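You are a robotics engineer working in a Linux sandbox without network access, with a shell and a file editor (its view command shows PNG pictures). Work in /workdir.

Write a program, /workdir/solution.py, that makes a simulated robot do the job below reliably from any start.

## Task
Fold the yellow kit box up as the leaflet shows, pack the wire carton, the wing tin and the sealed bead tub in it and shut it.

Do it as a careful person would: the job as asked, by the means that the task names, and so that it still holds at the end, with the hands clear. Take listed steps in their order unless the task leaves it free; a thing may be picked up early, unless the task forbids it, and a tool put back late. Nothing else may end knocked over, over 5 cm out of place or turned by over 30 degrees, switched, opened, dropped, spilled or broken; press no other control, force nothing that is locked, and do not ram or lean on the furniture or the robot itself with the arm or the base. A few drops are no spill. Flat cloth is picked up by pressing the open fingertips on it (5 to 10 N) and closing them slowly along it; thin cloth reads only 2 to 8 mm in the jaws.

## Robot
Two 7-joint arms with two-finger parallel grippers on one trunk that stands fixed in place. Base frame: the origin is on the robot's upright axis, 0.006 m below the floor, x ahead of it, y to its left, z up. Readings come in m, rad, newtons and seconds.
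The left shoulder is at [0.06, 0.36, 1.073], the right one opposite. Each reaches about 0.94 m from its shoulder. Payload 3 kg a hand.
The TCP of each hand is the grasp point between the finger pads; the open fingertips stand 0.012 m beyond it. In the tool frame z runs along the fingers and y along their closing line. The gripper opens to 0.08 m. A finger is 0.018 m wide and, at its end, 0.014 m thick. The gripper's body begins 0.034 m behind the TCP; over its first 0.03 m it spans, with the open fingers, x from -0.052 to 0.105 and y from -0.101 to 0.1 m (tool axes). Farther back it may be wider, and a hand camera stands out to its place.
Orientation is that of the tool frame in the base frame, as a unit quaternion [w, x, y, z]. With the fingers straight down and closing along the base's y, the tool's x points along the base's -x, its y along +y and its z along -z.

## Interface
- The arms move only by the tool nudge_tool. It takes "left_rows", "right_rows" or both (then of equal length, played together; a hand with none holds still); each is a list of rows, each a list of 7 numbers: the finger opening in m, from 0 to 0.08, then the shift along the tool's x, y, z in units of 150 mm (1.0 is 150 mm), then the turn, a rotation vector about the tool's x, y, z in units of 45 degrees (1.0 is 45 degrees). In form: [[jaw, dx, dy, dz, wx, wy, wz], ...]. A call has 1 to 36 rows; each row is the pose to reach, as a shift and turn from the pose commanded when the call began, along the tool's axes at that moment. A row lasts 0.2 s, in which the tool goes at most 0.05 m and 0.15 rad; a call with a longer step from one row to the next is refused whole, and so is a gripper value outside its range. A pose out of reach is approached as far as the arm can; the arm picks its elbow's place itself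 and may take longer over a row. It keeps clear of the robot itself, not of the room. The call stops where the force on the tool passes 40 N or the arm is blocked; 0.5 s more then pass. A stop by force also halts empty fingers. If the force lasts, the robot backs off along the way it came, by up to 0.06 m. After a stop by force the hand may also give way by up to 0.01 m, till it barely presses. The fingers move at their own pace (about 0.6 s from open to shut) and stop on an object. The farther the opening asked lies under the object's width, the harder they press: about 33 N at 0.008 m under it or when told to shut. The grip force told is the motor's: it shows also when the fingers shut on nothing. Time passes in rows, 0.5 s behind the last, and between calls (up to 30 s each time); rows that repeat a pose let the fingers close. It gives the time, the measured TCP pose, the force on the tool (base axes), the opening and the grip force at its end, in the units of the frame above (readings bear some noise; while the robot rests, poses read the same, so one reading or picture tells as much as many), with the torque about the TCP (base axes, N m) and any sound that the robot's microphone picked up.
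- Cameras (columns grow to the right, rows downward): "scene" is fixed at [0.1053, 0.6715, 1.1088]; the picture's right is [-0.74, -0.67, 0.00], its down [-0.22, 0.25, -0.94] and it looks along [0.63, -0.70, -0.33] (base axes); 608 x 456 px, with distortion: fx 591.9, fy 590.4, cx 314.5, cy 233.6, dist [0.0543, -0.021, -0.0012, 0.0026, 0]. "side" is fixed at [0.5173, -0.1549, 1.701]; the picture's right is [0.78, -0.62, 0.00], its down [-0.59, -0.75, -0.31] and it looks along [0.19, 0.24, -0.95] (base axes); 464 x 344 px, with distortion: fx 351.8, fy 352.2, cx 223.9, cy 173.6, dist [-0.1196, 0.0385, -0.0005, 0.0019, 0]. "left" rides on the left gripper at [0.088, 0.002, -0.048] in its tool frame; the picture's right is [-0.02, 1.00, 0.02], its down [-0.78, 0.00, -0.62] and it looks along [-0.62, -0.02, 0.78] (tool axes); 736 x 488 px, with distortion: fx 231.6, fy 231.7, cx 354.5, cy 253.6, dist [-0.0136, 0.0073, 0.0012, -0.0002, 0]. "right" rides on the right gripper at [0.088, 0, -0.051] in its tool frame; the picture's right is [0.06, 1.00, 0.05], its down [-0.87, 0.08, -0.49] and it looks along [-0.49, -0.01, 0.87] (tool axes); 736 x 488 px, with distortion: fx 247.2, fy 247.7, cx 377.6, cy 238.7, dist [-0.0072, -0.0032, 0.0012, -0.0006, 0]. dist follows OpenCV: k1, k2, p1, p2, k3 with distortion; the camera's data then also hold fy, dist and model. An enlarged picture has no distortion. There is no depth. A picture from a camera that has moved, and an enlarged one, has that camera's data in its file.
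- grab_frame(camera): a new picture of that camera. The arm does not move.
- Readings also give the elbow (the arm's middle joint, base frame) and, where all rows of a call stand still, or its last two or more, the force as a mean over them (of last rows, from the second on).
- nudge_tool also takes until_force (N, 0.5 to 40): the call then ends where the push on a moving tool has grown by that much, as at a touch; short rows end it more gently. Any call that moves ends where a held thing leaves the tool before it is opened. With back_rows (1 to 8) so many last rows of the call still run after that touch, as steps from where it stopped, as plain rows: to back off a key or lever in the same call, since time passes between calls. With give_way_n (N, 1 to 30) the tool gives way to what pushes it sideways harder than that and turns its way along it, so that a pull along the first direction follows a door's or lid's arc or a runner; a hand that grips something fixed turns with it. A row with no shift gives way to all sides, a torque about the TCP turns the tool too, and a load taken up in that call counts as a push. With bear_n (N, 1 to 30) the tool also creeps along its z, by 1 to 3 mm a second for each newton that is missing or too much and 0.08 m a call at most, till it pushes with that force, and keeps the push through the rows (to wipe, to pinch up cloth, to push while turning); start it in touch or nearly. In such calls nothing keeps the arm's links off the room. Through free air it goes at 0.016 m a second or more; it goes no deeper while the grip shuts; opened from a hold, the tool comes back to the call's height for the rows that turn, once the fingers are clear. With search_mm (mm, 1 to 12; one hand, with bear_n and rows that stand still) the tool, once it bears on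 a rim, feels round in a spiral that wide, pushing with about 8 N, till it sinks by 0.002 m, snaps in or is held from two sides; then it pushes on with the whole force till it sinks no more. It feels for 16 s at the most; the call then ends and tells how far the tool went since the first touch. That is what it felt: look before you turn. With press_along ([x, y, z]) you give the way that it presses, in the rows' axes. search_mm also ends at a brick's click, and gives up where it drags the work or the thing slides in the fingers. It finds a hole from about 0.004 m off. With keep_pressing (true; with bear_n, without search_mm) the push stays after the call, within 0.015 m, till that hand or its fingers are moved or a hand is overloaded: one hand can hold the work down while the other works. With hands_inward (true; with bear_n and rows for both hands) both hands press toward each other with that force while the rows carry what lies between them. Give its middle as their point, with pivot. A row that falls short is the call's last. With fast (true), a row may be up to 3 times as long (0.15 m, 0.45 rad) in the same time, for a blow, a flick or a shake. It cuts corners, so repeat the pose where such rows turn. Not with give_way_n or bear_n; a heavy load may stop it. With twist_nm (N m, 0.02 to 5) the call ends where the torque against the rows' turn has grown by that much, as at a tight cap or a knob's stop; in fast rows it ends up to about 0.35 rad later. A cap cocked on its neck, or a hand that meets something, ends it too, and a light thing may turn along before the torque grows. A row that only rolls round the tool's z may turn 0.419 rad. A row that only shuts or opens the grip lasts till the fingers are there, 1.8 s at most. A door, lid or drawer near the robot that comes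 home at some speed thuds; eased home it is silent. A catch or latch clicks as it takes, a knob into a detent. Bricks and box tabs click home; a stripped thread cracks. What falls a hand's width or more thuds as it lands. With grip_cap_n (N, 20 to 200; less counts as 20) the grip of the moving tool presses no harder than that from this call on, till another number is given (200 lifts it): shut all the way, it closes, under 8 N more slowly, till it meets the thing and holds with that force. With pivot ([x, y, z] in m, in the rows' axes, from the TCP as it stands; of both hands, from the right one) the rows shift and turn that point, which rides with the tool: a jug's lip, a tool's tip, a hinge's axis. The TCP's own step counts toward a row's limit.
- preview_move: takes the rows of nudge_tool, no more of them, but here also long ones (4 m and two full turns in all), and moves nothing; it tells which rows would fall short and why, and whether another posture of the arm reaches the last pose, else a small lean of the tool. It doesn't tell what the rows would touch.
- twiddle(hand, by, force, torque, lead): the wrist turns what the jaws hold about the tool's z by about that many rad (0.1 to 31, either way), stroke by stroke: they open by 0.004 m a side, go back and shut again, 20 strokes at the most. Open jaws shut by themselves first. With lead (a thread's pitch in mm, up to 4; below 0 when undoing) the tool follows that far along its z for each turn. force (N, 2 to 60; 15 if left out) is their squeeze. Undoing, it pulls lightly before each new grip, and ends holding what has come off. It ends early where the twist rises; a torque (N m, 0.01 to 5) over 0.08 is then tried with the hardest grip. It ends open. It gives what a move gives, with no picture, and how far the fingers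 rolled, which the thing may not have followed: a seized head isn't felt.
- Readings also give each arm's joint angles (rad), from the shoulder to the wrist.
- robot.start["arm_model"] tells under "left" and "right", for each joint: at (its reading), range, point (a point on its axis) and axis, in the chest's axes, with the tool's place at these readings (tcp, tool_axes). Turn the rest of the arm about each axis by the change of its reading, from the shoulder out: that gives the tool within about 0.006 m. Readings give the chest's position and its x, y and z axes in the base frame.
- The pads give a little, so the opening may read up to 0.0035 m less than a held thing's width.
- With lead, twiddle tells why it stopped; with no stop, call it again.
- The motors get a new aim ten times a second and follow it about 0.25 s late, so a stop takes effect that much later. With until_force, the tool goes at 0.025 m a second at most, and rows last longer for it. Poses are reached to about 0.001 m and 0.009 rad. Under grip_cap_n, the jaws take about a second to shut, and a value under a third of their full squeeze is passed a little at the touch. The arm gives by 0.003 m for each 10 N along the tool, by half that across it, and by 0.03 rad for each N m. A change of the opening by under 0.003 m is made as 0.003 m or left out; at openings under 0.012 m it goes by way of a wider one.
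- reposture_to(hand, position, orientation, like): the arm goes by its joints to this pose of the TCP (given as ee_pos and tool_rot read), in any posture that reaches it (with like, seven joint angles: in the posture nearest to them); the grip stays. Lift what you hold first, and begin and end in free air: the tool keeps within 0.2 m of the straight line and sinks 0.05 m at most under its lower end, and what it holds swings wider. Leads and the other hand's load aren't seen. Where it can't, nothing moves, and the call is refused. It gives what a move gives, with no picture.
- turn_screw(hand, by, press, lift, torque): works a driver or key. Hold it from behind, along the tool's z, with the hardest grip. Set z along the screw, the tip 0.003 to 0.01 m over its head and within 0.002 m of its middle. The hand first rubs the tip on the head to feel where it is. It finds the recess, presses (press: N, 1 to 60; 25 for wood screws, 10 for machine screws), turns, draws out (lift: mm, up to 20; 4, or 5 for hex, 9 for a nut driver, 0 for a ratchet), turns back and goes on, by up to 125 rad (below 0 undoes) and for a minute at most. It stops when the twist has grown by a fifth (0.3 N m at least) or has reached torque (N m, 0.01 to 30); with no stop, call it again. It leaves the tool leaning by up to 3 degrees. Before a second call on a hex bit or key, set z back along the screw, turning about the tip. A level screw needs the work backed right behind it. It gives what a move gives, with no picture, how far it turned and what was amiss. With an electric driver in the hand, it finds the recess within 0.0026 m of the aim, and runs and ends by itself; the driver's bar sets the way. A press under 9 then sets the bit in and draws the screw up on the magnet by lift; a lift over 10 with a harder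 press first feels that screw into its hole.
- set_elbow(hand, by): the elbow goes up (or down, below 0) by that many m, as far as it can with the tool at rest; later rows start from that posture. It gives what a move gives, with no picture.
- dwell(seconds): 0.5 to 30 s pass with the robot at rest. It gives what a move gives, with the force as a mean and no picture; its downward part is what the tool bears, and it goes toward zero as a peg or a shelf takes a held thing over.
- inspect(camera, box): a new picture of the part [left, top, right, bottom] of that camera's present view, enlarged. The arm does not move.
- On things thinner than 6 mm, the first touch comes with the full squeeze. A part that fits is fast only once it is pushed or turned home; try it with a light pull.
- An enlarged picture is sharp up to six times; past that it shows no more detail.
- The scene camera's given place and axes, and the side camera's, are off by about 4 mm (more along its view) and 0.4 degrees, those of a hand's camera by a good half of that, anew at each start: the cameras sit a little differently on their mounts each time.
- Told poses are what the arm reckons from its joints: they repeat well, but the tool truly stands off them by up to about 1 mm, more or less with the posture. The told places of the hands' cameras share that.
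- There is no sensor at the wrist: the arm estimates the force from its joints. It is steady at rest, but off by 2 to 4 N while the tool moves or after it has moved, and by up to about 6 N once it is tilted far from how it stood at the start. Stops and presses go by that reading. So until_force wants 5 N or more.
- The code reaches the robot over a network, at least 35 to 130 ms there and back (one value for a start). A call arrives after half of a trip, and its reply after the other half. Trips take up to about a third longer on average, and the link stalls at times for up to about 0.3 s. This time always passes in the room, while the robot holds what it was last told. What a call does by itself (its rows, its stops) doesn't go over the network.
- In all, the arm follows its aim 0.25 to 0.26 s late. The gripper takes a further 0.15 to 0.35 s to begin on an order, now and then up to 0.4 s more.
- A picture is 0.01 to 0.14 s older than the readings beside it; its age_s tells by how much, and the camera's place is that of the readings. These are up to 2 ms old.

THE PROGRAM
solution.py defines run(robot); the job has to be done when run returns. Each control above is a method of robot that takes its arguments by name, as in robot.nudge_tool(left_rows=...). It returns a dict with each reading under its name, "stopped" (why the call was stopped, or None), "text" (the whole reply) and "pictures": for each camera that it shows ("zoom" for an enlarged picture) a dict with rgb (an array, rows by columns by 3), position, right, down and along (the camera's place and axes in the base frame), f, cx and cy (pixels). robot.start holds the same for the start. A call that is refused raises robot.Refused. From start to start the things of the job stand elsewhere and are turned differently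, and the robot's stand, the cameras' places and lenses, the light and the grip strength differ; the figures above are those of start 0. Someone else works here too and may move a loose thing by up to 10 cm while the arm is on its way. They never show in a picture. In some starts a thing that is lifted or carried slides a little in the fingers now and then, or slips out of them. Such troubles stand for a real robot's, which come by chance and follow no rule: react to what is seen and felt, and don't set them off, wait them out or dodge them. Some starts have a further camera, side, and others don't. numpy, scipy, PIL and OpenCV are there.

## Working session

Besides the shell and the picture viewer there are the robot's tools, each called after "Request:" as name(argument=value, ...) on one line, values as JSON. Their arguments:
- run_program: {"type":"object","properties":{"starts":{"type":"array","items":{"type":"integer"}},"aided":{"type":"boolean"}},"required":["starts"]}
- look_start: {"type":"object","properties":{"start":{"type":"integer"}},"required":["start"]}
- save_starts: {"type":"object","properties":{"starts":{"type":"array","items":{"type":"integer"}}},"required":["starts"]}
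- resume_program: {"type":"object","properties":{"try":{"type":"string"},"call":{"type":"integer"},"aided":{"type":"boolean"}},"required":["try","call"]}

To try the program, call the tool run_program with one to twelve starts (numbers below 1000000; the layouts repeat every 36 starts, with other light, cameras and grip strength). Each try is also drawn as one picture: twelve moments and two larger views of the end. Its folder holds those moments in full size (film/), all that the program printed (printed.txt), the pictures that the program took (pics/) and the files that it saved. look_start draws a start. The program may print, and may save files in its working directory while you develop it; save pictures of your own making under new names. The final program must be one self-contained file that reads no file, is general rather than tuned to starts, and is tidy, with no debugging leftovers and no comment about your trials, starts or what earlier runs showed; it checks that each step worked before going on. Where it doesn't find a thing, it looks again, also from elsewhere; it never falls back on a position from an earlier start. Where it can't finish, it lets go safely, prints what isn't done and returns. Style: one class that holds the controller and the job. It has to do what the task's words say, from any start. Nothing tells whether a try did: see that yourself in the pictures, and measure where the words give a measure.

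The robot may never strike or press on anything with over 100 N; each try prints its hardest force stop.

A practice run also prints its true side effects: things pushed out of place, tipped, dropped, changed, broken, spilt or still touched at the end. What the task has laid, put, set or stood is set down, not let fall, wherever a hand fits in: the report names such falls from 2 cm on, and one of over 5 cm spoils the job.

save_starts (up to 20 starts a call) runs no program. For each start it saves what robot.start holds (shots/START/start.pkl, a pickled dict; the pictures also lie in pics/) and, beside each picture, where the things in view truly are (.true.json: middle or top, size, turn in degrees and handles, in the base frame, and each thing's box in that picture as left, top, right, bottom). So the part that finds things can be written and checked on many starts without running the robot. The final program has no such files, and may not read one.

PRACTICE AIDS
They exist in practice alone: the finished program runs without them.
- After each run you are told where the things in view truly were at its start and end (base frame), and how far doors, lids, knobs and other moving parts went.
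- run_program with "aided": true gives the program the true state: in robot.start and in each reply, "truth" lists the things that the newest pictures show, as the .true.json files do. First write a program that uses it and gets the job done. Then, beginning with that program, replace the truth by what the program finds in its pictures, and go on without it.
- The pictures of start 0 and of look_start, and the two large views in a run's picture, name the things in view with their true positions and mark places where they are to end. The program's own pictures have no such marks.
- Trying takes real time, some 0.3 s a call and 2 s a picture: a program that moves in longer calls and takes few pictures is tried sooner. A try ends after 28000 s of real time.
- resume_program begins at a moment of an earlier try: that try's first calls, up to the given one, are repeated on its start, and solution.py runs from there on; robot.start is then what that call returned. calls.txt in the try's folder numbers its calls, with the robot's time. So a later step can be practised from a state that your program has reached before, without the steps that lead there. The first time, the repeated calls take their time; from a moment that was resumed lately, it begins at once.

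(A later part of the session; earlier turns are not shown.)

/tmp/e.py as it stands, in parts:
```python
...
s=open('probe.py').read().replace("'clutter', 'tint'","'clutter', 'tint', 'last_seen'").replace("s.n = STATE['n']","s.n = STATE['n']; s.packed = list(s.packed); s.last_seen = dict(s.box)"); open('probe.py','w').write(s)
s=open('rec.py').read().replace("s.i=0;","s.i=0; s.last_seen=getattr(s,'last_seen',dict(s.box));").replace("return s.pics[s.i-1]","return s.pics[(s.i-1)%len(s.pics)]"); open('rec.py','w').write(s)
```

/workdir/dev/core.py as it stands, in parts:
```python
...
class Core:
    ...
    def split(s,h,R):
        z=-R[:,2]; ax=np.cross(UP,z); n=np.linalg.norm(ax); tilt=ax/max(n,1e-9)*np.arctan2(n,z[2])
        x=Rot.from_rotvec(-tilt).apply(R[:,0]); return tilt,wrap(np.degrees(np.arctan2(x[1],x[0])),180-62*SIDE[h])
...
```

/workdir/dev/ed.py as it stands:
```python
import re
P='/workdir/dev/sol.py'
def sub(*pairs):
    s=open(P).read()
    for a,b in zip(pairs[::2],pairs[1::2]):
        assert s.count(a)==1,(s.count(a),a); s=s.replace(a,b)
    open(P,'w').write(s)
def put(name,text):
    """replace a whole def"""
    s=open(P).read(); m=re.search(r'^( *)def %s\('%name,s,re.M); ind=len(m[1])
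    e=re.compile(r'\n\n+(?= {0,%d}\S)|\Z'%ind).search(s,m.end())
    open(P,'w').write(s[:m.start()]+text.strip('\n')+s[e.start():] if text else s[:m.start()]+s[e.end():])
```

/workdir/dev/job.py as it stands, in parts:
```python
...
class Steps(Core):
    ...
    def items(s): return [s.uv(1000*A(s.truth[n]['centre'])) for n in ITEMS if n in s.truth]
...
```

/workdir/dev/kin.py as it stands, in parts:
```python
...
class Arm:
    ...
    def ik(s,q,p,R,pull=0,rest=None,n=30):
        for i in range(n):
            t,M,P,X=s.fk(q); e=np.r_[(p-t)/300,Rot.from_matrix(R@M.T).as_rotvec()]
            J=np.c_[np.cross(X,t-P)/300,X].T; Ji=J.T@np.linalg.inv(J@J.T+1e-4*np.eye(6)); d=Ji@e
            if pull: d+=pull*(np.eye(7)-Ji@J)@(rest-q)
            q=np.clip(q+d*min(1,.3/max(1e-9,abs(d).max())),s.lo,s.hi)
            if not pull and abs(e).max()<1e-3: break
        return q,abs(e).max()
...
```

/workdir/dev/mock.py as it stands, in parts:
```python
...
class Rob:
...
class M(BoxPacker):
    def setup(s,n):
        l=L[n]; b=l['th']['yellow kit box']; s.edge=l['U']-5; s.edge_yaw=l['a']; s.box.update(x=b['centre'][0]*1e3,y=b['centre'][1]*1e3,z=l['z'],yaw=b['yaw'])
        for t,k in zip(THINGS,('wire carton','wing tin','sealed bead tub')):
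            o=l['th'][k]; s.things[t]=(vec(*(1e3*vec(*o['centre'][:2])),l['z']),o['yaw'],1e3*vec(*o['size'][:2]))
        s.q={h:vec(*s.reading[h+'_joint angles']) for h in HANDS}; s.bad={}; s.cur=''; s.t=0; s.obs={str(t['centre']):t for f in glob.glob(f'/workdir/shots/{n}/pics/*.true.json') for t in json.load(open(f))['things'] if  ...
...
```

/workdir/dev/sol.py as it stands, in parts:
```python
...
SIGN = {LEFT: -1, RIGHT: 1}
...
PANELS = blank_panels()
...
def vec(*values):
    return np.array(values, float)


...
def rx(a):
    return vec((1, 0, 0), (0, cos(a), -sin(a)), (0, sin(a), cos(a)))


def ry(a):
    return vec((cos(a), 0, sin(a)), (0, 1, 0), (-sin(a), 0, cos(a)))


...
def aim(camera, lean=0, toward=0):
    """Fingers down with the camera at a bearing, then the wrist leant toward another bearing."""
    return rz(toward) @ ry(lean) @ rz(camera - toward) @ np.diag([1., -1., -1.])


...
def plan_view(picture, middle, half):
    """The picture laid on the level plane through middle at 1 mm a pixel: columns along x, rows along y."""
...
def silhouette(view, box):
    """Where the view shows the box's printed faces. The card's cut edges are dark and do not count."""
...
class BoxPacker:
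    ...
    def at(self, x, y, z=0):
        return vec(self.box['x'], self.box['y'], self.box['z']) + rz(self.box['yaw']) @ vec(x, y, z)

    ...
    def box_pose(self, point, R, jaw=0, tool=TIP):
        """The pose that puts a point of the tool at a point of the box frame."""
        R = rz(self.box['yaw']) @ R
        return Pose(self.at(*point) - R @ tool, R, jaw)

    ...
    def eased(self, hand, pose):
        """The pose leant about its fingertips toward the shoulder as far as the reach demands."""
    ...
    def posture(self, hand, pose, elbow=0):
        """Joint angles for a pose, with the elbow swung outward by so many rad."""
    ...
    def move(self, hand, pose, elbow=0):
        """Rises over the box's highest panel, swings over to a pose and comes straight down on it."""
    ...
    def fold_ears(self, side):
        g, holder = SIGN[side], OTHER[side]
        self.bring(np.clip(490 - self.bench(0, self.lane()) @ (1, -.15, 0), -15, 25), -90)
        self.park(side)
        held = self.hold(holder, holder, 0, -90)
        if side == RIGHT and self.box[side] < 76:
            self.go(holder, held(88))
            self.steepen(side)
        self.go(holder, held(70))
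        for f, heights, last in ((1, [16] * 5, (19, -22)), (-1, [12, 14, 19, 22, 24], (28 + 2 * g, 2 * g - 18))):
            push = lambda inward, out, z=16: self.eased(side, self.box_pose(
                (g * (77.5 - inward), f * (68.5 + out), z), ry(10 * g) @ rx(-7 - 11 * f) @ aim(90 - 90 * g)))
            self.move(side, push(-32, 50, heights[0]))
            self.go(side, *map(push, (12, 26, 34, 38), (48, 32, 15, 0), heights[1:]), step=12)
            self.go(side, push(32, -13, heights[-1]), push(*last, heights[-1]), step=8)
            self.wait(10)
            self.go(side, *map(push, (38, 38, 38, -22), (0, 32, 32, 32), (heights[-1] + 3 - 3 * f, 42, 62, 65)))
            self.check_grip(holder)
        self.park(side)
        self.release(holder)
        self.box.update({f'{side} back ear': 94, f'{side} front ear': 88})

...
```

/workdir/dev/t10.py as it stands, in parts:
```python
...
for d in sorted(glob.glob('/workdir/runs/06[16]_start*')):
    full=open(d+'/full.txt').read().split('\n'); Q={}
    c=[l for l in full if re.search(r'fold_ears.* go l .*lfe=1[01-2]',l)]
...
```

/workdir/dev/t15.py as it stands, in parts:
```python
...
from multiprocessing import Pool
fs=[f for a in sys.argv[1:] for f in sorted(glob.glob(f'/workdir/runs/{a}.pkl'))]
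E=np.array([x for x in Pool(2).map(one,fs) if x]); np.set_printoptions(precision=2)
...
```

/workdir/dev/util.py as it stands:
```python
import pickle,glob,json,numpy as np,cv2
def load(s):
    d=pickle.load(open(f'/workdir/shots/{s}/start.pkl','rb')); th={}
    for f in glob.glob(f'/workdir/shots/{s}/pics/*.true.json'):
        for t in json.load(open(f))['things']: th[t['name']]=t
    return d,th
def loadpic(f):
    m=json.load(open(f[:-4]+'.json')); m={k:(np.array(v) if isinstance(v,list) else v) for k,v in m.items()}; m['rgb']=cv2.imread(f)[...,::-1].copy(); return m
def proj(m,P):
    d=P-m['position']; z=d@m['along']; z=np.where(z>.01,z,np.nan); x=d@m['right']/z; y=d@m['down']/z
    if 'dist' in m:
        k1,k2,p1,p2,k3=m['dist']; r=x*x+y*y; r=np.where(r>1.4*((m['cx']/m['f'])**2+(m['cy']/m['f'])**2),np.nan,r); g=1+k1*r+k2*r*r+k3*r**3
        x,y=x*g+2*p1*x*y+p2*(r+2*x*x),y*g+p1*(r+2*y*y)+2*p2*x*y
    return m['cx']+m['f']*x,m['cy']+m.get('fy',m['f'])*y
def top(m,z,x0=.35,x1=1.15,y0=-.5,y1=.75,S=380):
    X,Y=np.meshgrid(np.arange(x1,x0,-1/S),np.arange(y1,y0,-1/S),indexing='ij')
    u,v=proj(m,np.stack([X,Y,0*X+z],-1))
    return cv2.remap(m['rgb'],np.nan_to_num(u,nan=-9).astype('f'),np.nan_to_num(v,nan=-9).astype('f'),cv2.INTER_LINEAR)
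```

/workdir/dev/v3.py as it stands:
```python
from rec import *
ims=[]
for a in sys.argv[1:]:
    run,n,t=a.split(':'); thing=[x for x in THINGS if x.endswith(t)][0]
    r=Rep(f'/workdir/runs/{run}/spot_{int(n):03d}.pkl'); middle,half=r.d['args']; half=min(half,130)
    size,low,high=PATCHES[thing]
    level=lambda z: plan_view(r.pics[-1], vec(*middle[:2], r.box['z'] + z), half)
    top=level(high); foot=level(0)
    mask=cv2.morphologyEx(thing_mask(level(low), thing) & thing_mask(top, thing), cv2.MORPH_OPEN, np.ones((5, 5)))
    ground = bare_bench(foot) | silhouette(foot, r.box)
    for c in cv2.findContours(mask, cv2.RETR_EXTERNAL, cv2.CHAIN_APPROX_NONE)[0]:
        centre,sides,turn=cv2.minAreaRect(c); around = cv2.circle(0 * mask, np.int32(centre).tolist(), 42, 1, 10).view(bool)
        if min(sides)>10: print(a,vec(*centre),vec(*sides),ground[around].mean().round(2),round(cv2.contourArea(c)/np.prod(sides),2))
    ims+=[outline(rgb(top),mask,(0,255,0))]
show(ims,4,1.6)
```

```bash
cd /workdir && dev/F 075_start51 115 134; dev/F 075_start51 118 134 q | cut -c1-150; grep -h -E '^(133|181) ' runs/075_start51/calls.txt | cut -c1-600; cat dev/kin.py
```

```text
115 look:1073 look   
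116 fold_ears:653 park l F2 o80.0  
117 fold_ears:654 hold r F3 o39.9 e0  
118 fold_ears:654 hold r F2 o39.9  
119 fold_ears:654 hold r F3 o39.9 e1  
120 fold_ears:654 hold r F2 o39.9 e1  
121 fold_ears:654 hold r F2 o2.9 g22 e1  z=731 ri=80
122 fold_ears:658 go r F4 o2.9 g22 e1  ri=70
123 fold_ears:662 move l F1 o0.0 e0  
124 fold_ears:662 move l F1 o0.0  
125 fold_ears:662 move l F1 o0.0 e1  
126 fold_ears:663 go l F3 o0.0 e1  lbe=114 le=75
127 fold_ears:664 go l F2 o0.0 e0  lbe=158 le=62
128 fold_ears:665 wait   
129 fold_ears:666 go l F2 o0.0 e1  lbe=94
130 fold_ears:662 move l F1 o0.0 e1  
131 fold_ears:662 move l F2 o0.0  
132 fold_ears:662 move l F2 o0.0 e1  
133 fold_ears:663 go l F1 o0.0 e59 row 5 the arm was blocked (arm near the other arm)
134 let_go:381 release r F2 o38.9 e1  x=532 y=103 le=74 lfe=10
118 ('right', [0.66, 0.49, 0.01, 2.07, 0.29, 0.5, 0.36], [531.0, 26.0, 840.0], [-1.0, 1.0, 1.9])
119 ('right', [0.65, 0.57, 0.03, 2.05, 0.3, 0.44, 0.34], [531.0, 27.0, 804.0], [-0.3, 1.3, 2.4])
120 ('right', [0.65, 0.67, 0.05, 2.0, 0.31, 0.38, 0.33], [531.0, 33.0, 766.0], [-1.2, 0.7, 0.8])
121 ('right', [0.65, 0.67, 0.05, 2.01, 0.31, 0.38, 0.33], [530.0, 33.0, 765.0], [-1.8, 0.8, 1.2])
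122 ('right', [0.4, 0.69, 0.28, 2.05, 0.48, 0.26, 0.08], [531.0, 28.0, 764.0], [-1.4, -0.6, 3.8])
123 ('left', [-0.04, -0.2, -0.02, 2.54, -0.0, 0.8, -1.11], [500.0, 387.0, 984.0], [-0.2, -1.3, 0.3])
124 ('left', [0.15, 0.6, 0.01, 1.81, 0.26, 1.03, -1.54], [640.0, 233.0, 839.0], [-0.3, 0.1, 1.3])
125 ('left', [0.13, 0.75, 0.03, 1.78, 0.27, 0.91, -1.57], [640.0, 233.0, 761.0], [0.9, -0.1, -0.3])
126 ('left', [0.22, 0.69, 0.08, 1.91, 0.29, 0.81, -1.47], [595.0, 160.0, 762.0], [2.3, 1.3, 0.1])
127 ('left', [0.2, 0.63, 0.09, 2.01, 0.3, 0.76, -1.51], [571.0, 178.0, 761.0], [-0.7, -1.6, 0.9])
128
129 ('left', [0.15, 0.61, 0.04, 1.87, 0.27, 0.94, -1.54], [622.0, 222.0, 811.0], [-1.0, -1.4, -0.2])
130 ('left', [0.15, 0.55, 0.04, 1.88, 0.26, 0.99, -1.53], [622.0, 222.0, 840.0], [0.1, 0.7, 0.5])
131 ('left', [0.44, 0.01, 0.05, 2.86, 0.74, 0.16, -1.73], [398.0, 218.0, 841.0], [1.3, 0.1, 1.0])
132 ('left', [0.32, 0.39, 0.25, 2.61, 1.62, 0.01, -2.58], [399.0, 217.0, 758.0], [0.6, -0.8, 1.3])
133 ('left', [-0.06, 0.56, 0.67, 2.42, 1.99, -0.25, -3.0], [403.0, 181.0, 759.0], [0.9, 0.2, 0.8])
134 ('right', [0.4, 0.69, 0.28, 2.05, 0.48, 0.26, 0.08], [531.0, 27.0, 764.0], [-0.9, -0.5, 1.1])
133 290.0 s nudge_tool
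181 381.0 s nudge_tool
import numpy as np,sys
sys.path.insert(0,'/workdir/dev')
from util import load
exec(open('/workdir/dev/core.py').read().split('class Halt')[0])
class Arm:
    def __init__(s,m,chest):
        s.q0=A(m['at']); s.lo,s.hi=A(m['range']).T; s.P=1000*(A(m['point'])+chest); s.ax=A(m['axis']); s.ax/=np.linalg.norm(s.ax,axis=1)[:,None]; s.tcp=1000*(A(m['tcp'])+chest); s.R=A(m['tool_axes']).T
    def fk(s,q):
        R=np.eye(3); t=np.zeros(3); P=[]; X=[]
        for M,p,a in zip(Rot.from_rotvec(s.ax*(q-s.q0)[:,None]).as_matrix(),s.P,s.ax):
            P.append(R@p+t); X.append(R@a); t=t+R@(p-M@p); R=R@M
        return R@s.tcp+t,R@s.R,A(P),A(X)
    def ik(s,q,p,R,pull=0,rest=None,n=30):
        for i in range(n):
            t,M,P,X=s.fk(q); e=np.r_[(p-t)/300,Rot.from_matrix(R@M.T).as_rotvec()]
            J=np.c_[np.cross(X,t-P)/300,X].T; Ji=J.T@np.linalg.inv(J@J.T+1e-4*np.eye(6)); d=Ji@e
            if pull: d+=pull*(np.eye(7)-Ji@J)@(rest-q)
            q=np.clip(q+d*min(1,.3/max(1e-9,abs(d).max())),s.lo,s.hi)
            if not pull and abs(e).max()<1e-3: break
        return q,abs(e).max()
d,_=load(16); ARM={h:Arm(d['arm_model'][h],A(d['chest position'])) for h in HANDS}
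if __name__=='__main__':
    np.set_printoptions(precision=2)
    a=ARM['left']; print(a.fk(A(0.597, 0.696, -0.255, 1.874, -2.848, -0.574, 1.536))[::2])
    for c,yaw in(((555,118),-11),((520,330),-10),((630,330),-10),((520,120),10),((520,-70),30)):
      for sw in(0,.7,1.2):
        G=lambda u:(A(*c,745)+Rz(yaw)@A(-76.5-35*cos(u),40,35*sin(u)),Rz(yaw)@Ry(u-90)@aim(90))
        q,e=a.ik(A(-sw*.8,.2,sw,2.,0,.8,-1.),*G(122),n=100); out=[]
        for u in range(122,13,-6):
            q,e=a.ik(q,*G(u)); out.append((*q,e))
        o=A(out); print(c,yaw,sw,o[0,:7],o[-1,:7],'min j6 %.2f err %.3f'%(o[:,5].min(),o[:,7].max()),'elb',a.fk(q)[2][3].round(),'wr',a.fk(q)[2][5].round())
```

```bash
cd /workdir/dev && cat > t16.py <<'E'
"""joint margins by code place"""
import glob,re,sys,numpy as np,collections,kin
R=collections.defaultdict(list)
print(kin.ARM['left'].lo,kin.ARM['left'].hi)
for run in sorted(f for a in sys.argv[1:] for f in glob.glob('/workdir/runs/'+a)):
    src=open(run+'/solution.py').read().split('\n')
    where={}
    for l in open(run+'/full.txt'):
        w=l.split(); name,line=w[1].split(':'); d=[i for i,x in enumerate(src[:int(line)]) if x.strip().startswith(f'def {name}(')]
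        where[int(w[0])]=f'{name}+{int(line)-d[-1]-1}'
    for l in open(run+'/q.txt'):
        n=int(l.split()[0])
        for h,q in re.findall(r"\('(\w+)', (\[[^\]]*\])",l):
            q=np.array(eval(q)); a=kin.ARM[h]; m=np.minimum(q-a.lo,a.hi-q)
            for j in np.nonzero(m<.22)[0]: R[where[n].split('+')[0],h[0],f'lim{j+1}'].append((round(m[j],2),run[-11:].strip('/').replace('_start',':'),n,where[n].split('+')[1]))
            if abs(q[5])<.12: R[where[n].split('+')[0],h[0],'sing'].append((abs(q[5]),run[-11:].strip('/').replace('_start',':'),n,where[n].split('+')[1]))
for k,v in sorted(R.items()):
    v.sort(); runs={}
    for x in v: runs.setdefault(x[1],x)
    print(*k,len(runs),' '.join(f'{a}@{b}#{c}+{d}' for a,b,c,d in list(runs.values())[:5]))
E
python3 t16.py '06[1679]_*' '075_*'
```

```text
[-2.9 -1.7 -2.9  0.1 -2.9 -0.6 -3.6] [2.9 1.7 2.9 3.  2.9 3.1 2.1]
fold_ears l lim4 16 0.06@075:42#158+12 0.07@061:6#150+12 0.16@069:19#123+12 0.16@075:51#179+12 0.18@069:15#123+12
fold_ears l lim7 2 0.2@075:42#130+2 0.22@061:6#123+2
fold_ears l sing 29 0.0@061:8#141+12 0.0@069:15#124+12 0.0@075:42#160+13 0.01@061:6#152+13 0.01@066:7#136+13
fold_ears r sing 23 0.0@066:10#171+12 0.0@067:5#151+12 0.01@067:12#148+12 0.01@069:12#148+12 0.01@069:14#173+12
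fold_wings r lim4 4 0.22@061:2#430+14 0.22@061:3#473+14 0.22@067:13#472+14 0.22@069:14#482+13
let_go l lim6 1 0.1@075:51#140+8
let_go l sing 2 0.06@061:1#625+5 0.1@066:11#124+5
raise_side l lim4 1 0.21@061:6#68+12
raise_side l sing 15 0.04@061:16#84+7 0.05@066:10#84+7 0.05@066:7#87+7 0.06@061:6#87+7 0.08@069:14#86+7
raise_side r sing 1 0.11@061:2#96+13
roll_front l lim7 2 0.21@075:42#260+2 0.22@061:6#252+2
roll_front l sing 11 0.04@061:6#268+3 0.04@075:42#276+3 0.07@066:10#233+3 0.07@069:15#225+3 0.09@066:7#237+3
shut l sing 6 0.0@061:8#511+16 0.01@061:6#586+16 0.02@061:16#504+16 0.02@061:2#506+16 0.06@061:1#620+16
shut r sing 2 0.1@066:10#566+4 0.11@066:7#568+4
```

```bash
cd /workdir/dev && cat > t17.py <<'E'
"""spread of j3,j5,j6,j7 by code place (last call of that line's visit)"""
import glob,re,sys,numpy as np,collections
R=collections.defaultdict(list)
for run in sorted(f for a in sys.argv[1:] for f in glob.glob('/workdir/runs/'+a)):
    src=open(run+'/solution.py').read().split('\n'); Q={int(l.split()[0]):re.findall(r"\('(\w+)', (\[[^\]]*\])",l) for l in open(run+'/q.txt')}
    seen=collections.Counter()
    for l in open(run+'/full.txt'):
        w=l.split(); name,line=w[1].split(':'); text=src[int(line)-1].strip()[5:40]
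        if name in('look','survey','let_go','pack') or text.startswith(('bring','drag','find','park')): continue
        for h,q in Q[int(w[0])]:
            seen[name,text,h]+=1; R[name,text,h[0],seen[name,text,h]].append(eval(q))
for k,v in R.items():
    v=np.array(v)
    if len(v)>4 and np.ptp(v[:,4])>1.3: print(*k,len(v),*[f'j{j+1} {v[:,j].min():.1f}..{v[:,j].max():.1f}' for j in(2,4,5,6)])
E
python3 t17.py '06[679]_*' '075_*'
```

```text
fold_ears go(side, *map(push, (12, 26, 34, 38 l 2 23 j3 -0.0..0.7 j5 0.5..2.0 j6 -0.2..0.2 j7 -3.0..-1.4
```

```bash
cd /workdir/dev && cat > t18.py <<'E'
from mock import *
np.set_printoptions(precision=2,suppress=True,linewidth=200)
m=M(Rob()); m.setup(15)
for side in HANDS:
  g=SIGN[side]; a=kin.ARM[side]
  for x,y,yaw in((529,115,-85),(497,16,-89),(520,200,-92),(560,20,-97),(545,60,-82)):
    m.box.update(x=x,y=y,yaw=yaw); f=-1; heights=[12, 14, 19, 22, 24]; last=(28 + 2 * g, 2 * g - 18)
    push = lambda inward, out, z=16: m.eased(side, m.box_pose((g * (77.5 - inward), f * (68.5 + out), z), ry(10 * g) @ rx(-7 - 11 * f) @ aim(90 - 90 * g)))
    out=''
    for e in(0,.4,.6,.8):
        P=[push(-32,50,z) for z in range(95,11,-10)]+[push(i,49,13) for i in range(-32,13,8)]+[*map(push, (12, 26, 34, 38), (48, 32, 15, 0), heights[1:]),push(*last,24)]
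        q=m.posture(side,P[0],e); Q=[]
        for p in P: q,_=a.ik(q,p.p,p.R); Q.append(q)
        Q=np.array(Q); out+=f' | {e}: '+' '.join(f'j{j+1} {Q[:,j].min():.2f}..{Q[:,j].max():.2f}' for j in(4,5))+f' j4 {Q[:,3].max():.2f}'
    print(side[0],x,y,out)
E
python3 t18.py
```

```text
l 529 115  | 0: j5 0.74..1.61 j6 -0.02..0.16 j4 2.85 | 0.4: j5 0.72..1.06 j6 -0.18..0.15 j4 2.86 | 0.6: j5 0.69..0.78 j6 -0.18..0.15 j4 2.86 | 0.8: j5 0.47..0.69 j6 -0.18..0.15 j4 2.86
l 497 16  | 0: j5 0.65..1.35 j6 -0.12..0.13 j4 2.80 | 0.4: j5 0.53..0.63 j6 -0.17..0.12 j4 2.81 | 0.6: j5 0.31..0.46 j6 -0.17..0.11 j4 2.82 | 0.8: j5 0.08..0.34 j6 -0.17..0.10 j4 2.83
l 520 200  | 0: j5 0.72..1.48 j6 0.07..0.25 j4 2.89 | 0.4: j5 0.75..1.19 j6 -0.09..0.26 j4 2.89 | 0.6: j5 0.76..0.91 j6 -0.12..0.26 j4 2.88 | 0.8: j5 0.61..0.79 j6 -0.13..0.27 j4 2.88
l 560 20  | 0: j5 0.54..0.79 j6 0.06..0.26 j4 2.62 | 0.4: j5 0.23..0.31 j6 0.01..0.22 j4 2.63 | 0.6: j5 -0.03..0.14 j6 0.00..0.21 j4 2.64 | 0.8: j5 -0.36..-0.14 j6 0.01..0.21 j4 2.64
l 545 60  | 0: j5 0.60..1.08 j6 -0.11..0.14 j4 2.76 | 0.4: j5 0.40..0.45 j6 -0.14..0.12 j4 2.78 | 0.6: j5 0.14..0.31 j6 -0.14..0.11 j4 2.79 | 0.8: j5 -0.14..0.11 j6 -0.14..0.10 j4 2.80
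r 529 115  | 0: j5 0.36..0.46 j6 0.06..0.26 j4 2.48 | 0.4: j5 -0.17..-0.06 j6 0.04..0.23 j4 2.49 | 0.6: j5 -0.53..-0.34 j6 0.07..0.27 j4 2.48 | 0.8: j5 -0.92..-0.66 j6 0.15..0.35 j4 2.45
r 497 16  | 0: j5 0.58..0.99 j6 -0.09..0.15 j4 2.75 | 0.4: j5 0.34..0.39 j6 -0.13..0.12 j4 2.76 | 0.6: j5 0.07..0.24 j6 -0.13..0.11 j4 2.77 | 0.8: j5 -0.24..-0.00 j6 -0.13..0.11 j4 2.78
r 520 200  | 0: j5 0.14..0.17 j6 0.13..0.33 j4 2.29 | 0.4: j5 -0.47..-0.35 j6 0.15..0.35 j4 2.28 | 0.6: j5 -0.78..-0.61 j6 0.22..0.42 j4 2.26 | 0.8: j5 -1.06..-0.86 j6 0.33..0.51 j4 2.23
r 560 20  | 0: j5 0.39..0.53 j6 -0.03..0.18 j4 2.61 | 0.4: j5 -0.12..0.00 j6 -0.05..0.15 j4 2.62 | 0.6: j5 -0.50..-0.28 j6 -0.03..0.17 j4 2.61 | 0.8: j5 -0.97..-0.62 j6 0.04..0.25 j4 2.59
r 545 60  | 0: j5 0.46..0.61 j6 0.07..0.26 j4 2.53 | 0.4: j5 0.04..0.12 j6 0.03..0.22 j4 2.55 | 0.6: j5 -0.29..-0.12 j6 0.04..0.22 j4 2.55 | 0.8: j5 -0.70..-0.46 j6 0.08..0.27 j4 2.53
```

```bash
cd /workdir/dev && python3 - <<'E'
from ed import *
sub("self.move(side, push(-32, 50, heights[0]))","self.move(side, push(-32, 50, heights[0]), elbow=(.45 - .15 * g) * (f < 0))")
E
grep spot ../runs/075_start39/log.txt; python3 v3.py 075_start39:{49,52,55,476,487,491}:tub
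```

```text
 29 spot carton [-0.6  1.6] 1 [0. 0.] tin [0.6 0.1] -0 [-2. -1.]
 32 spot carton [0.6 3.2] 1 [0. 0.] tin [ 0.9 -1.1] -0 [-2. -2.] tub [0.9 0.1] -16 [-1. -1.]
 48 spot carton [-0.7  2. ] -1 [0. 0.] tin [0.4 0.4] -0 [-2. -0.]
 51 spot tin [ 1.  -0.8] -0 [-2. -1.]
 54 spot tin [0.1 1.2] -0 [ 0. -0.]
 58 spot
 61 spot
 76 spot carton [-0.7  2. ] -0 [0. 0.] tin [0.6 0.2] -0 [-2. -1.]
 79 spot tin [ 0.8 -0.8] -0 [-2. -1.]
 82 spot tin [-0.1  1. ] -1 [ 0. -1.]
 86 spot
 89 spot
 104 spot carton [-0.6  1.9] -1 [0. 0.] tin [0.5 0.1] -0 [-2. -0.]
 107 spot tin [ 0.9 -1. ] -0 [-2. -1.] tub [0.1 0.4] -16 [-1. -1.]
 387 spot carton [-1.7  1.5] -0 [0. 0.] tub [-0.5  1.1] -16 [1. 1.]
 390 spot carton [-0.1  3.3] 1 [0. 0.] tin [ 0.1 -0.6] -0 [-2. -0.]
 398 spot tin [1.7 1. ] -0 [-2. -3.] tub [1.1 3.9] -16 [0. 1.]
 438 spot carton [-0.3  2.7] 1 [0. 0.]
 441 spot tub [ 0.6 -1.1] -16 [-1. -1.]
 449 spot tub [-1.9  2.4] -16 [0. 0.]
 476 spot
 479 spot carton [1.3 3.6] -2 [0. 0.]
 487 spot
 491 spot
 494 spot carton [1.4 3.5] -2 [0. 0.]
 502 spot carton [-1.6  1. ] -0 [0. 0.]Traceback (most recent call last):
  File "/workdir/dev/v3.py", line 5, in <module>
    r=Rep(f'/workdir/runs/{run}/spot_{int(n):03d}.pkl'); middle,half=r.d['args']; half=min(half,130)
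  File "/workdir/dev/rec.py", line 7, in __init__
    s.d=d=pickle.load(open(f,'rb')); vars(s).update(d[which]); s.pose={h:Pose(*p) for h,p in zip(HANDS,d[which]['pose'])}
                      ~~~~^^^^^^^^
FileNotFoundError: [Errno 2] No such file or directory: '/workdir/runs/075_start39/spot_049.pkl'
```

View /workdir/pics/m.png

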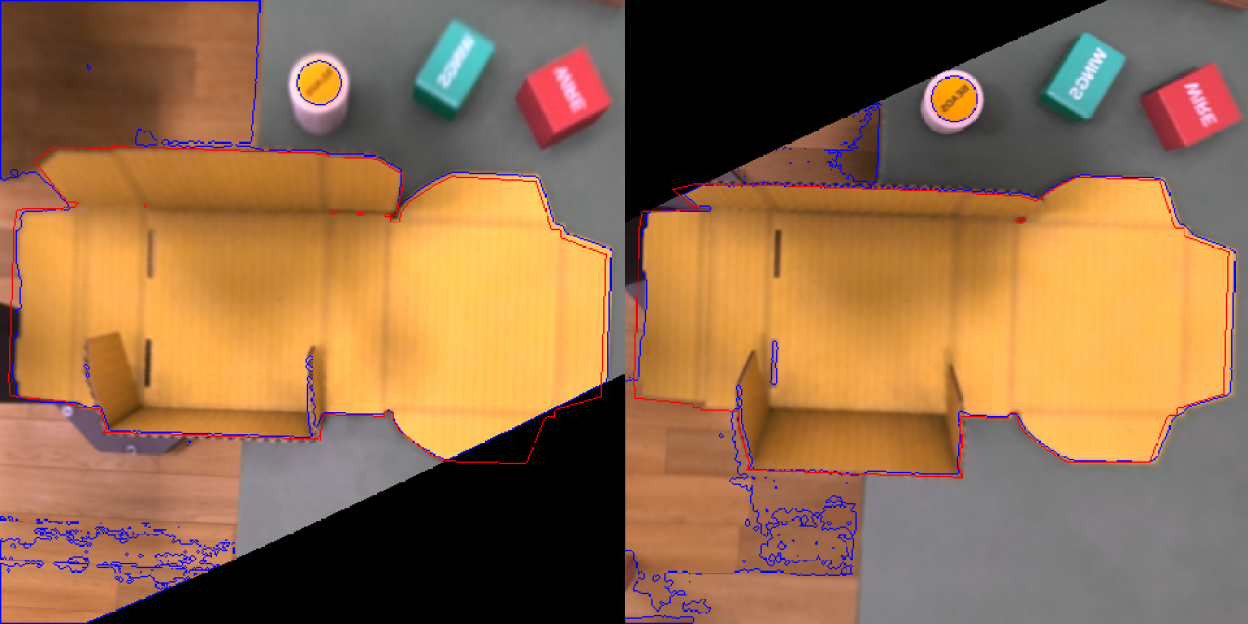

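```bash
cd /workdir/dev && sed -i 's/show(ims,4,1.6)/show(ims,4,1.2)/' v3.py && python3 v3.py 075_start39:{48,51,54,390}:tub 075_start39:{51,476,479,487}:carton && python3 -c "
import pickle; print(pickle.load(open('/workdir/runs/075_start39/spot_048.pkl','rb'))['before']['tint'])"
```

```text
075_start39:48:tub [ 58.  250.5] [17. 46.] 0.73 0.66
075_start39:48:tub [118.5 245.5] [27. 63.] 0.94 0.63
075_start39:48:tub [147.   19.5] [ 39. 224.] 0.53 0.67
075_start39:51:tub [101. 241.] [ 36. 134.] 0.78 0.57
075_start39:51:tub [112. 111.] [22. 28.] 1.0 0.79
075_start39:51:tub [225.   18.5] [19. 24.] 0.6 0.53
075_start39:51:tub [45.  7.] [14. 14.] 0.5 0.79
075_start39:51:carton [209.   97.5] [37.6 46.5] 0.96 0.94
075_start39:476:carton [138.  125.8] [46.3 30.3] 0.93 0.64
075_start39:479:carton [131.9 131.7] [38.5 46.1] 0.93 0.9
075_start39:487:carton [98.3 96.2] [43.6 44. ] 1.0 0.56
{'left': array([-0.21766424,  0.13749838]), 'right': array([-0.12606263,  0.26083922])}
```

View /workdir/pics/m.png

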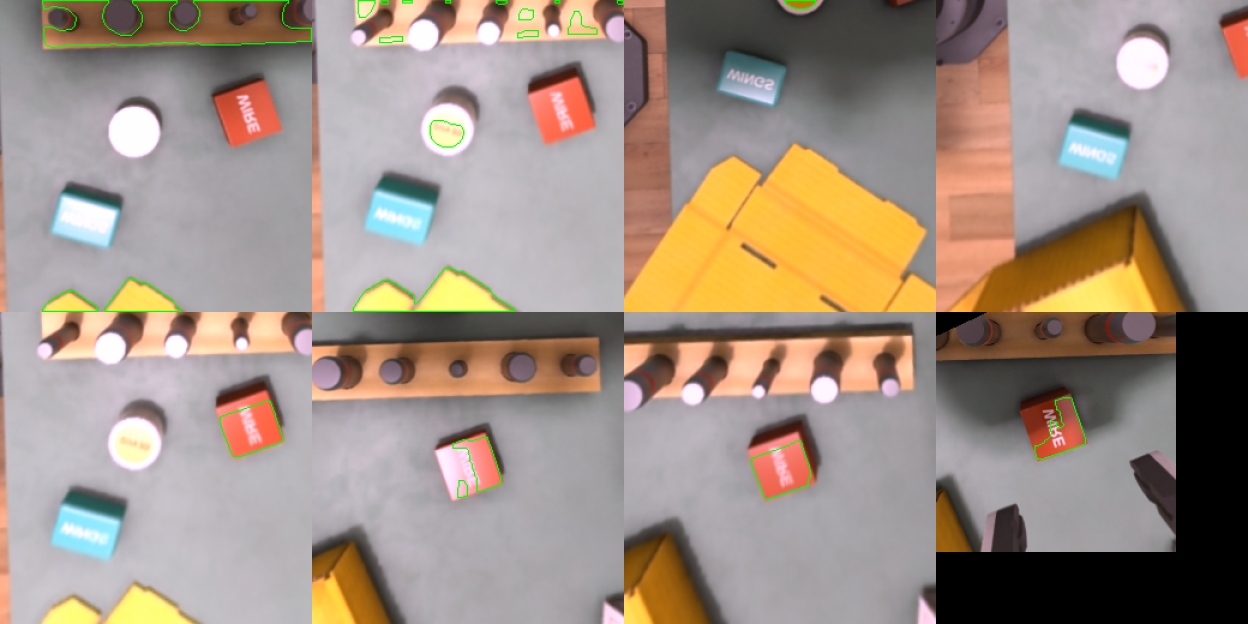

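Request:
save_starts(starts=[72,73,74,75,76,77,78,79,80,81,82,83,84,85,86,87,88,89,90,91])

```text
shots/72: start.pkl, pics/000_scene.true.json, pics/000_right.true.json, pics/000_left.true.json, pics/000_side.true.json
shots/73: start.pkl, pics/000_scene.true.json, pics/000_right.true.json, pics/000_left.true.json, pics/000_side.true.json
shots/74: start.pkl, pics/000_scene.true.json, pics/000_right.true.json, pics/000_left.true.json, pics/000_side.true.json
shots/75: start.pkl, pics/000_scene.true.json, pics/000_right.true.json, pics/000_left.true.json, pics/000_side.true.json
shots/76: start.pkl, pics/000_scene.true.json, pics/000_right.true.json, pics/000_left.true.json, pics/000_side.true.json
shots/77: start.pkl, pics/000_scene.true.json, pics/000_right.true.json, pics/000_left.true.json, pics/000_side.true.json
shots/78: start.pkl, pics/000_scene.true.json, pics/000_right.true.json, pics/000_left.true.json, pics/000_side.true.json
shots/79: start.pkl, pics/000_scene.true.json, pics/000_right.true.json, pics/000_left.true.json, pics/000_side.true.json
shots/80: start.pkl, pics/000_scene.true.json, pics/000_right.true.json, pics/000_left.true.json, pics/000_side.true.json
shots/81: start.pkl, pics/000_scene.true.json, pics/000_right.true.json, pics/000_left.true.json, pics/000_side.true.json
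shots/82: start.pkl, pics/000_scene.true.json, pics/000_right.true.json, pics/000_left.true.json, pics/000_side.true.json
shots/83: start.pkl, pics/000_scene.true.json, pics/000_right.true.json, pics/000_left.true.json, pics/000_side.true.json
shots/84: start.pkl, pics/000_scene.true.json, pics/000_right.true.json, pics/000_left.true.json, pics/000_side.true.json
shots/85: start.pkl, pics/000_scene.true.json, pics/000_right.true.json, pics/000_left.true.json, pics/000_side.true.json
shots/86: start.pkl, pics/000_scene.true.json, pics/000_right.true.json, pics/000_left.true.json, pics/000_side.true.json
shots/87: start.pkl, pics/000_scene.true.json, pics/000_right.true.json, pics/000_left.true.json, pics/000_side.true.json
shots/88: start.pkl, pics/000_scene.true.json, pics/000_right.true.json, pics/000_left.true.json, pics/000_side.true.json
shots/89: start.pkl, pics/000_scene.true.json, pics/000_right.true.json, pics/000_left.true.json, pics/000_side.true.json
shots/90: start.pkl, pics/000_scene.true.json, pics/000_right.true.json, pics/000_left.true.json, pics/000_side.true.json
shots/91: start.pkl, pics/000_scene.true.json, pics/000_right.true.json, pics/000_left.true.json, pics/000_side.true.json
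```

```bash
cd /workdir/dev && cat t6.py util.py; ls ../shots | tr '\n' ' '
```

```text
from rec import *
import collections,json,os
fs=[f for run in sys.argv[1:] for f in files(run,'spot') if not('057_start16' in f and int(f[-7:-4])>340)]
R=[(f,Rep(f)) for f in fs]
def test(show=True):
  E=collections.defaultdict(list); M=collections.Counter()
  for f,r in R:
    m,half=r.d['args']; half=min(half,220); F=r.spot_things(r.pics[-1],m,half)
    for t in THINGS:
        o=r.items.get(t) or r.items.get('sealed '+t)
        if not o: continue
        c=1e3*vec(*o['centre'])
        if t in F:
            p,turn,size=F[t]; e=(norm((p-c)[:2]),*(np.sort(size)-1e3*np.sort(o['size'][:2])),0 if t==TUB else abs(wrap(turn-o['yaw'],0,90))); E[t].append(e)
            if show and (e[0]>3.5 or e[3]>4 or max(abs(e[1]),abs(e[2]))>4): print('ERR',f[14:-13],f[-7:-4],t[5:],vec(*e),r.in_box(c))
        elif norm((c-m)[:2])<(110 if int(f[-7:-4])<60 else 15):
            M[t]+=1
            if show: print('MISS',f[14:-13],f[-7:-4],t[5:],half)
  print(*[f'{t} n{len(e)} miss{M[t]} {np.mean(e,0)} max{np.max(np.abs(e),0)} |' for t,e in sorted(E.items())])
if os.environ.get('SCAN'):
    for low in (1,4,7,10):
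        sol.PATCHES[TIN]=((52,36),low,17.5); print(low); test(False)
else: test()
import pickle,glob,json,numpy as np,cv2
def load(s):
    d=pickle.load(open(f'/workdir/shots/{s}/start.pkl','rb')); th={}
    for f in glob.glob(f'/workdir/shots/{s}/pics/*.true.json'):
        for t in json.load(open(f))['things']: th[t['name']]=t
    return d,th
def loadpic(f):
    m=json.load(open(f[:-4]+'.json')); m={k:(np.array(v) if isinstance(v,list) else v) for k,v in m.items()}; m['rgb']=cv2.imread(f)[...,::-1].copy(); return m
def proj(m,P):
    d=P-m['position']; z=d@m['along']; z=np.where(z>.01,z,np.nan); x=d@m['right']/z; y=d@m['down']/z
    if 'dist' in m:
        k1,k2,p1,p2,k3=m['dist']; r=x*x+y*y; r=np.where(r>1.4*((m['cx']/m['f'])**2+(m['cy']/m['f'])**2),np.nan,r); g=1+k1*r+k2*r*r+k3*r**3
        x,y=x*g+2*p1*x*y+p2*(r+2*x*x),y*g+p1*(r+2*y*y)+2*p2*x*y
    return m['cx']+m['f']*x,m['cy']+m.get('fy',m['f'])*y
def top(m,z,x0=.35,x1=1.15,y0=-.5,y1=.75,S=380):
    X,Y=np.meshgrid(np.arange(x1,x0,-1/S),np.arange(y1,y0,-1/S),indexing='ij')
    u,v=proj(m,np.stack([X,Y,0*X+z],-1))
    return cv2.remap(m['rgb'],np.nan_to_num(u,nan=-9).astype('f'),np.nan_to_num(v,nan=-9).astype('f'),cv2.INTER_LINEAR)
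0 1 10 11 12 13 14 15 16 17 18 19 2 3 4 5 6 7 72 73 74 75 76 77 78 79 8 80 81 82 83 84 85 86 87 88 89 9 90 91 
```

Request:
save_starts(starts=[108,109,110,111,112,113,114,115,116,117,118,119,120,121,122,123,124,125,126,127])

```text
shots/108: start.pkl, pics/000_scene.true.json, pics/000_right.true.json, pics/000_left.true.json, pics/000_side.true.json
shots/109: start.pkl, pics/000_scene.true.json, pics/000_right.true.json, pics/000_left.true.json, pics/000_side.true.json
shots/110: start.pkl, pics/000_scene.true.json, pics/000_right.true.json, pics/000_left.true.json, pics/000_side.true.json
shots/111: start.pkl, pics/000_scene.true.json, pics/000_right.true.json, pics/000_left.true.json, pics/000_side.true.json
shots/112: start.pkl, pics/000_scene.true.json, pics/000_right.true.json, pics/000_left.true.json, pics/000_side.true.json
shots/113: start.pkl, pics/000_scene.true.json, pics/000_right.true.json, pics/000_left.true.json, pics/000_side.true.json
shots/114: start.pkl, pics/000_scene.true.json, pics/000_right.true.json, pics/000_left.true.json, pics/000_side.true.json
shots/115: start.pkl, pics/000_scene.true.json, pics/000_right.true.json, pics/000_left.true.json, pics/000_side.true.json
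shots/116: start.pkl, pics/000_scene.true.json, pics/000_right.true.json, pics/000_left.true.json, pics/000_side.true.json
shots/117: start.pkl, pics/000_scene.true.json, pics/000_right.true.json, pics/000_left.true.json, pics/000_side.true.json
shots/118: start.pkl, pics/000_scene.true.json, pics/000_right.true.json, pics/000_left.true.json, pics/000_side.true.json
shots/119: start.pkl, pics/000_scene.true.json, pics/000_right.true.json, pics/000_left.true.json, pics/000_side.true.json
shots/120: start.pkl, pics/000_scene.true.json, pics/000_right.true.json, pics/000_left.true.json, pics/000_side.true.json
shots/121: start.pkl, pics/000_scene.true.json, pics/000_right.true.json, pics/000_left.true.json, pics/000_side.true.json
shots/122: start.pkl, pics/000_scene.true.json, pics/000_right.true.json, pics/000_left.true.json, pics/000_side.true.json
shots/123: start.pkl, pics/000_scene.true.json, pics/000_right.true.json, pics/000_left.true.json, pics/000_side.true.json
shots/124: start.pkl, pics/000_scene.true.json, pics/000_right.true.json, pics/000_left.true.json, pics/000_side.true.json
shots/125: start.pkl, pics/000_scene.true.json, pics/000_right.true.json, pics/000_left.true.json, pics/000_side.true.json
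shots/126: start.pkl, pics/000_scene.true.json, pics/000_right.true.json, pics/000_left.true.json, pics/000_side.true.json
shots/127: start.pkl, pics/000_scene.true.json, pics/000_right.true.json, pics/000_left.true.json, pics/000_side.true.json
```

```bash
cd /workdir/dev && cat > t19.py <<'E'
"""colours of things in the start pictures of the hand cameras, relative to the bench"""
from rec import *
import os
from util import load
class S(BoxPacker):
    def __init__(s): s.box=dict.fromkeys([*PANELS,'x','y','z','yaw'],0.)
def setups():
  for n in sorted(map(int,os.listdir('/workdir/shots'))):
    d,th=load(n); b=th['yellow kit box']; r=S(); r.box.update(x=1e3*b['centre'][0],y=1e3*b['centre'][1],z=1e3*b['foot_top_z'][0],yaw=b['yaw'])
    for h in HANDS:
        p=d['pictures'][h]; p={**p,'eye':1e3*vec(*p['position']),'tint':(0,0)}
        v=plan_view(p,r.at(0,51),400); around=v.seen&(abs(cv2.distanceTransform(1-silhouette(v,r.box),cv2.DIST_L2,3)-25)<15)
        if around.sum()<8000: continue
        around&=v.red<np.percentile(v.red[around],60); p['tint']=float(np.median(v.red[around])),float(np.median(v.yellow[around]))
        yield n,h,r,p,th
if __name__=='__main__':
  im=np.full((900,1000,3),255,np.uint8); xy=lambda r,y:(int(400+r*250),int(680-y*250)); T=[]
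  for n,h,r,p,th in setups():
    T.append(p['tint'])
    for name,c,rad in(('wire carton',(0,0,255),18),('wing tin',(160,160,0),15),('sealed bead tub',(0,180,0),12),('punch stand',(20,70,120),20),('yellow kit box',(0,200,255),40)):
        o=th.get(name)
        if not o: continue
        v=plan_view(p,1e3*vec(*o['centre'][:2],o['foot_top_z'][1]),rad)
        ray=(1e3*vec(*o['centre'])-p['eye']); 
        if v.seen.all() and ray[0]/-ray[2]<1.25: cv2.circle(im,xy(np.median(v.red),np.median(v.yellow)),3,c,-1)
  for k in np.arange(-1.5,2.6,.5):
    cv2.line(im,xy(k,-1),xy(k,3),(220,)*3 if k else (0,0,0)); cv2.line(im,xy(-2,k),xy(3,k),(220,)*3 if k else (0,0,0))
  for f,c in((lambda r:.7*r-.2,(255,0,255)),(lambda r:r*r-.1,(255,0,0)),(lambda r:.8*r,(0,180,0))): cv2.polylines(im,[np.int32([xy(r,f(r)) for r in np.arange(.3,2.4,.05)])],0,c)
  cv2.imwrite('/workdir/pics/m.png',im); np.set_printoptions(precision=2); print(np.percentile(T,(0,5,50,95,100),0).T)
E
python3 t19.py
```

```text
[[-0.35 -0.28 -0.17 -0.07  0.09]
 [ 0.    0.06  0.17  0.29  0.39]]
```

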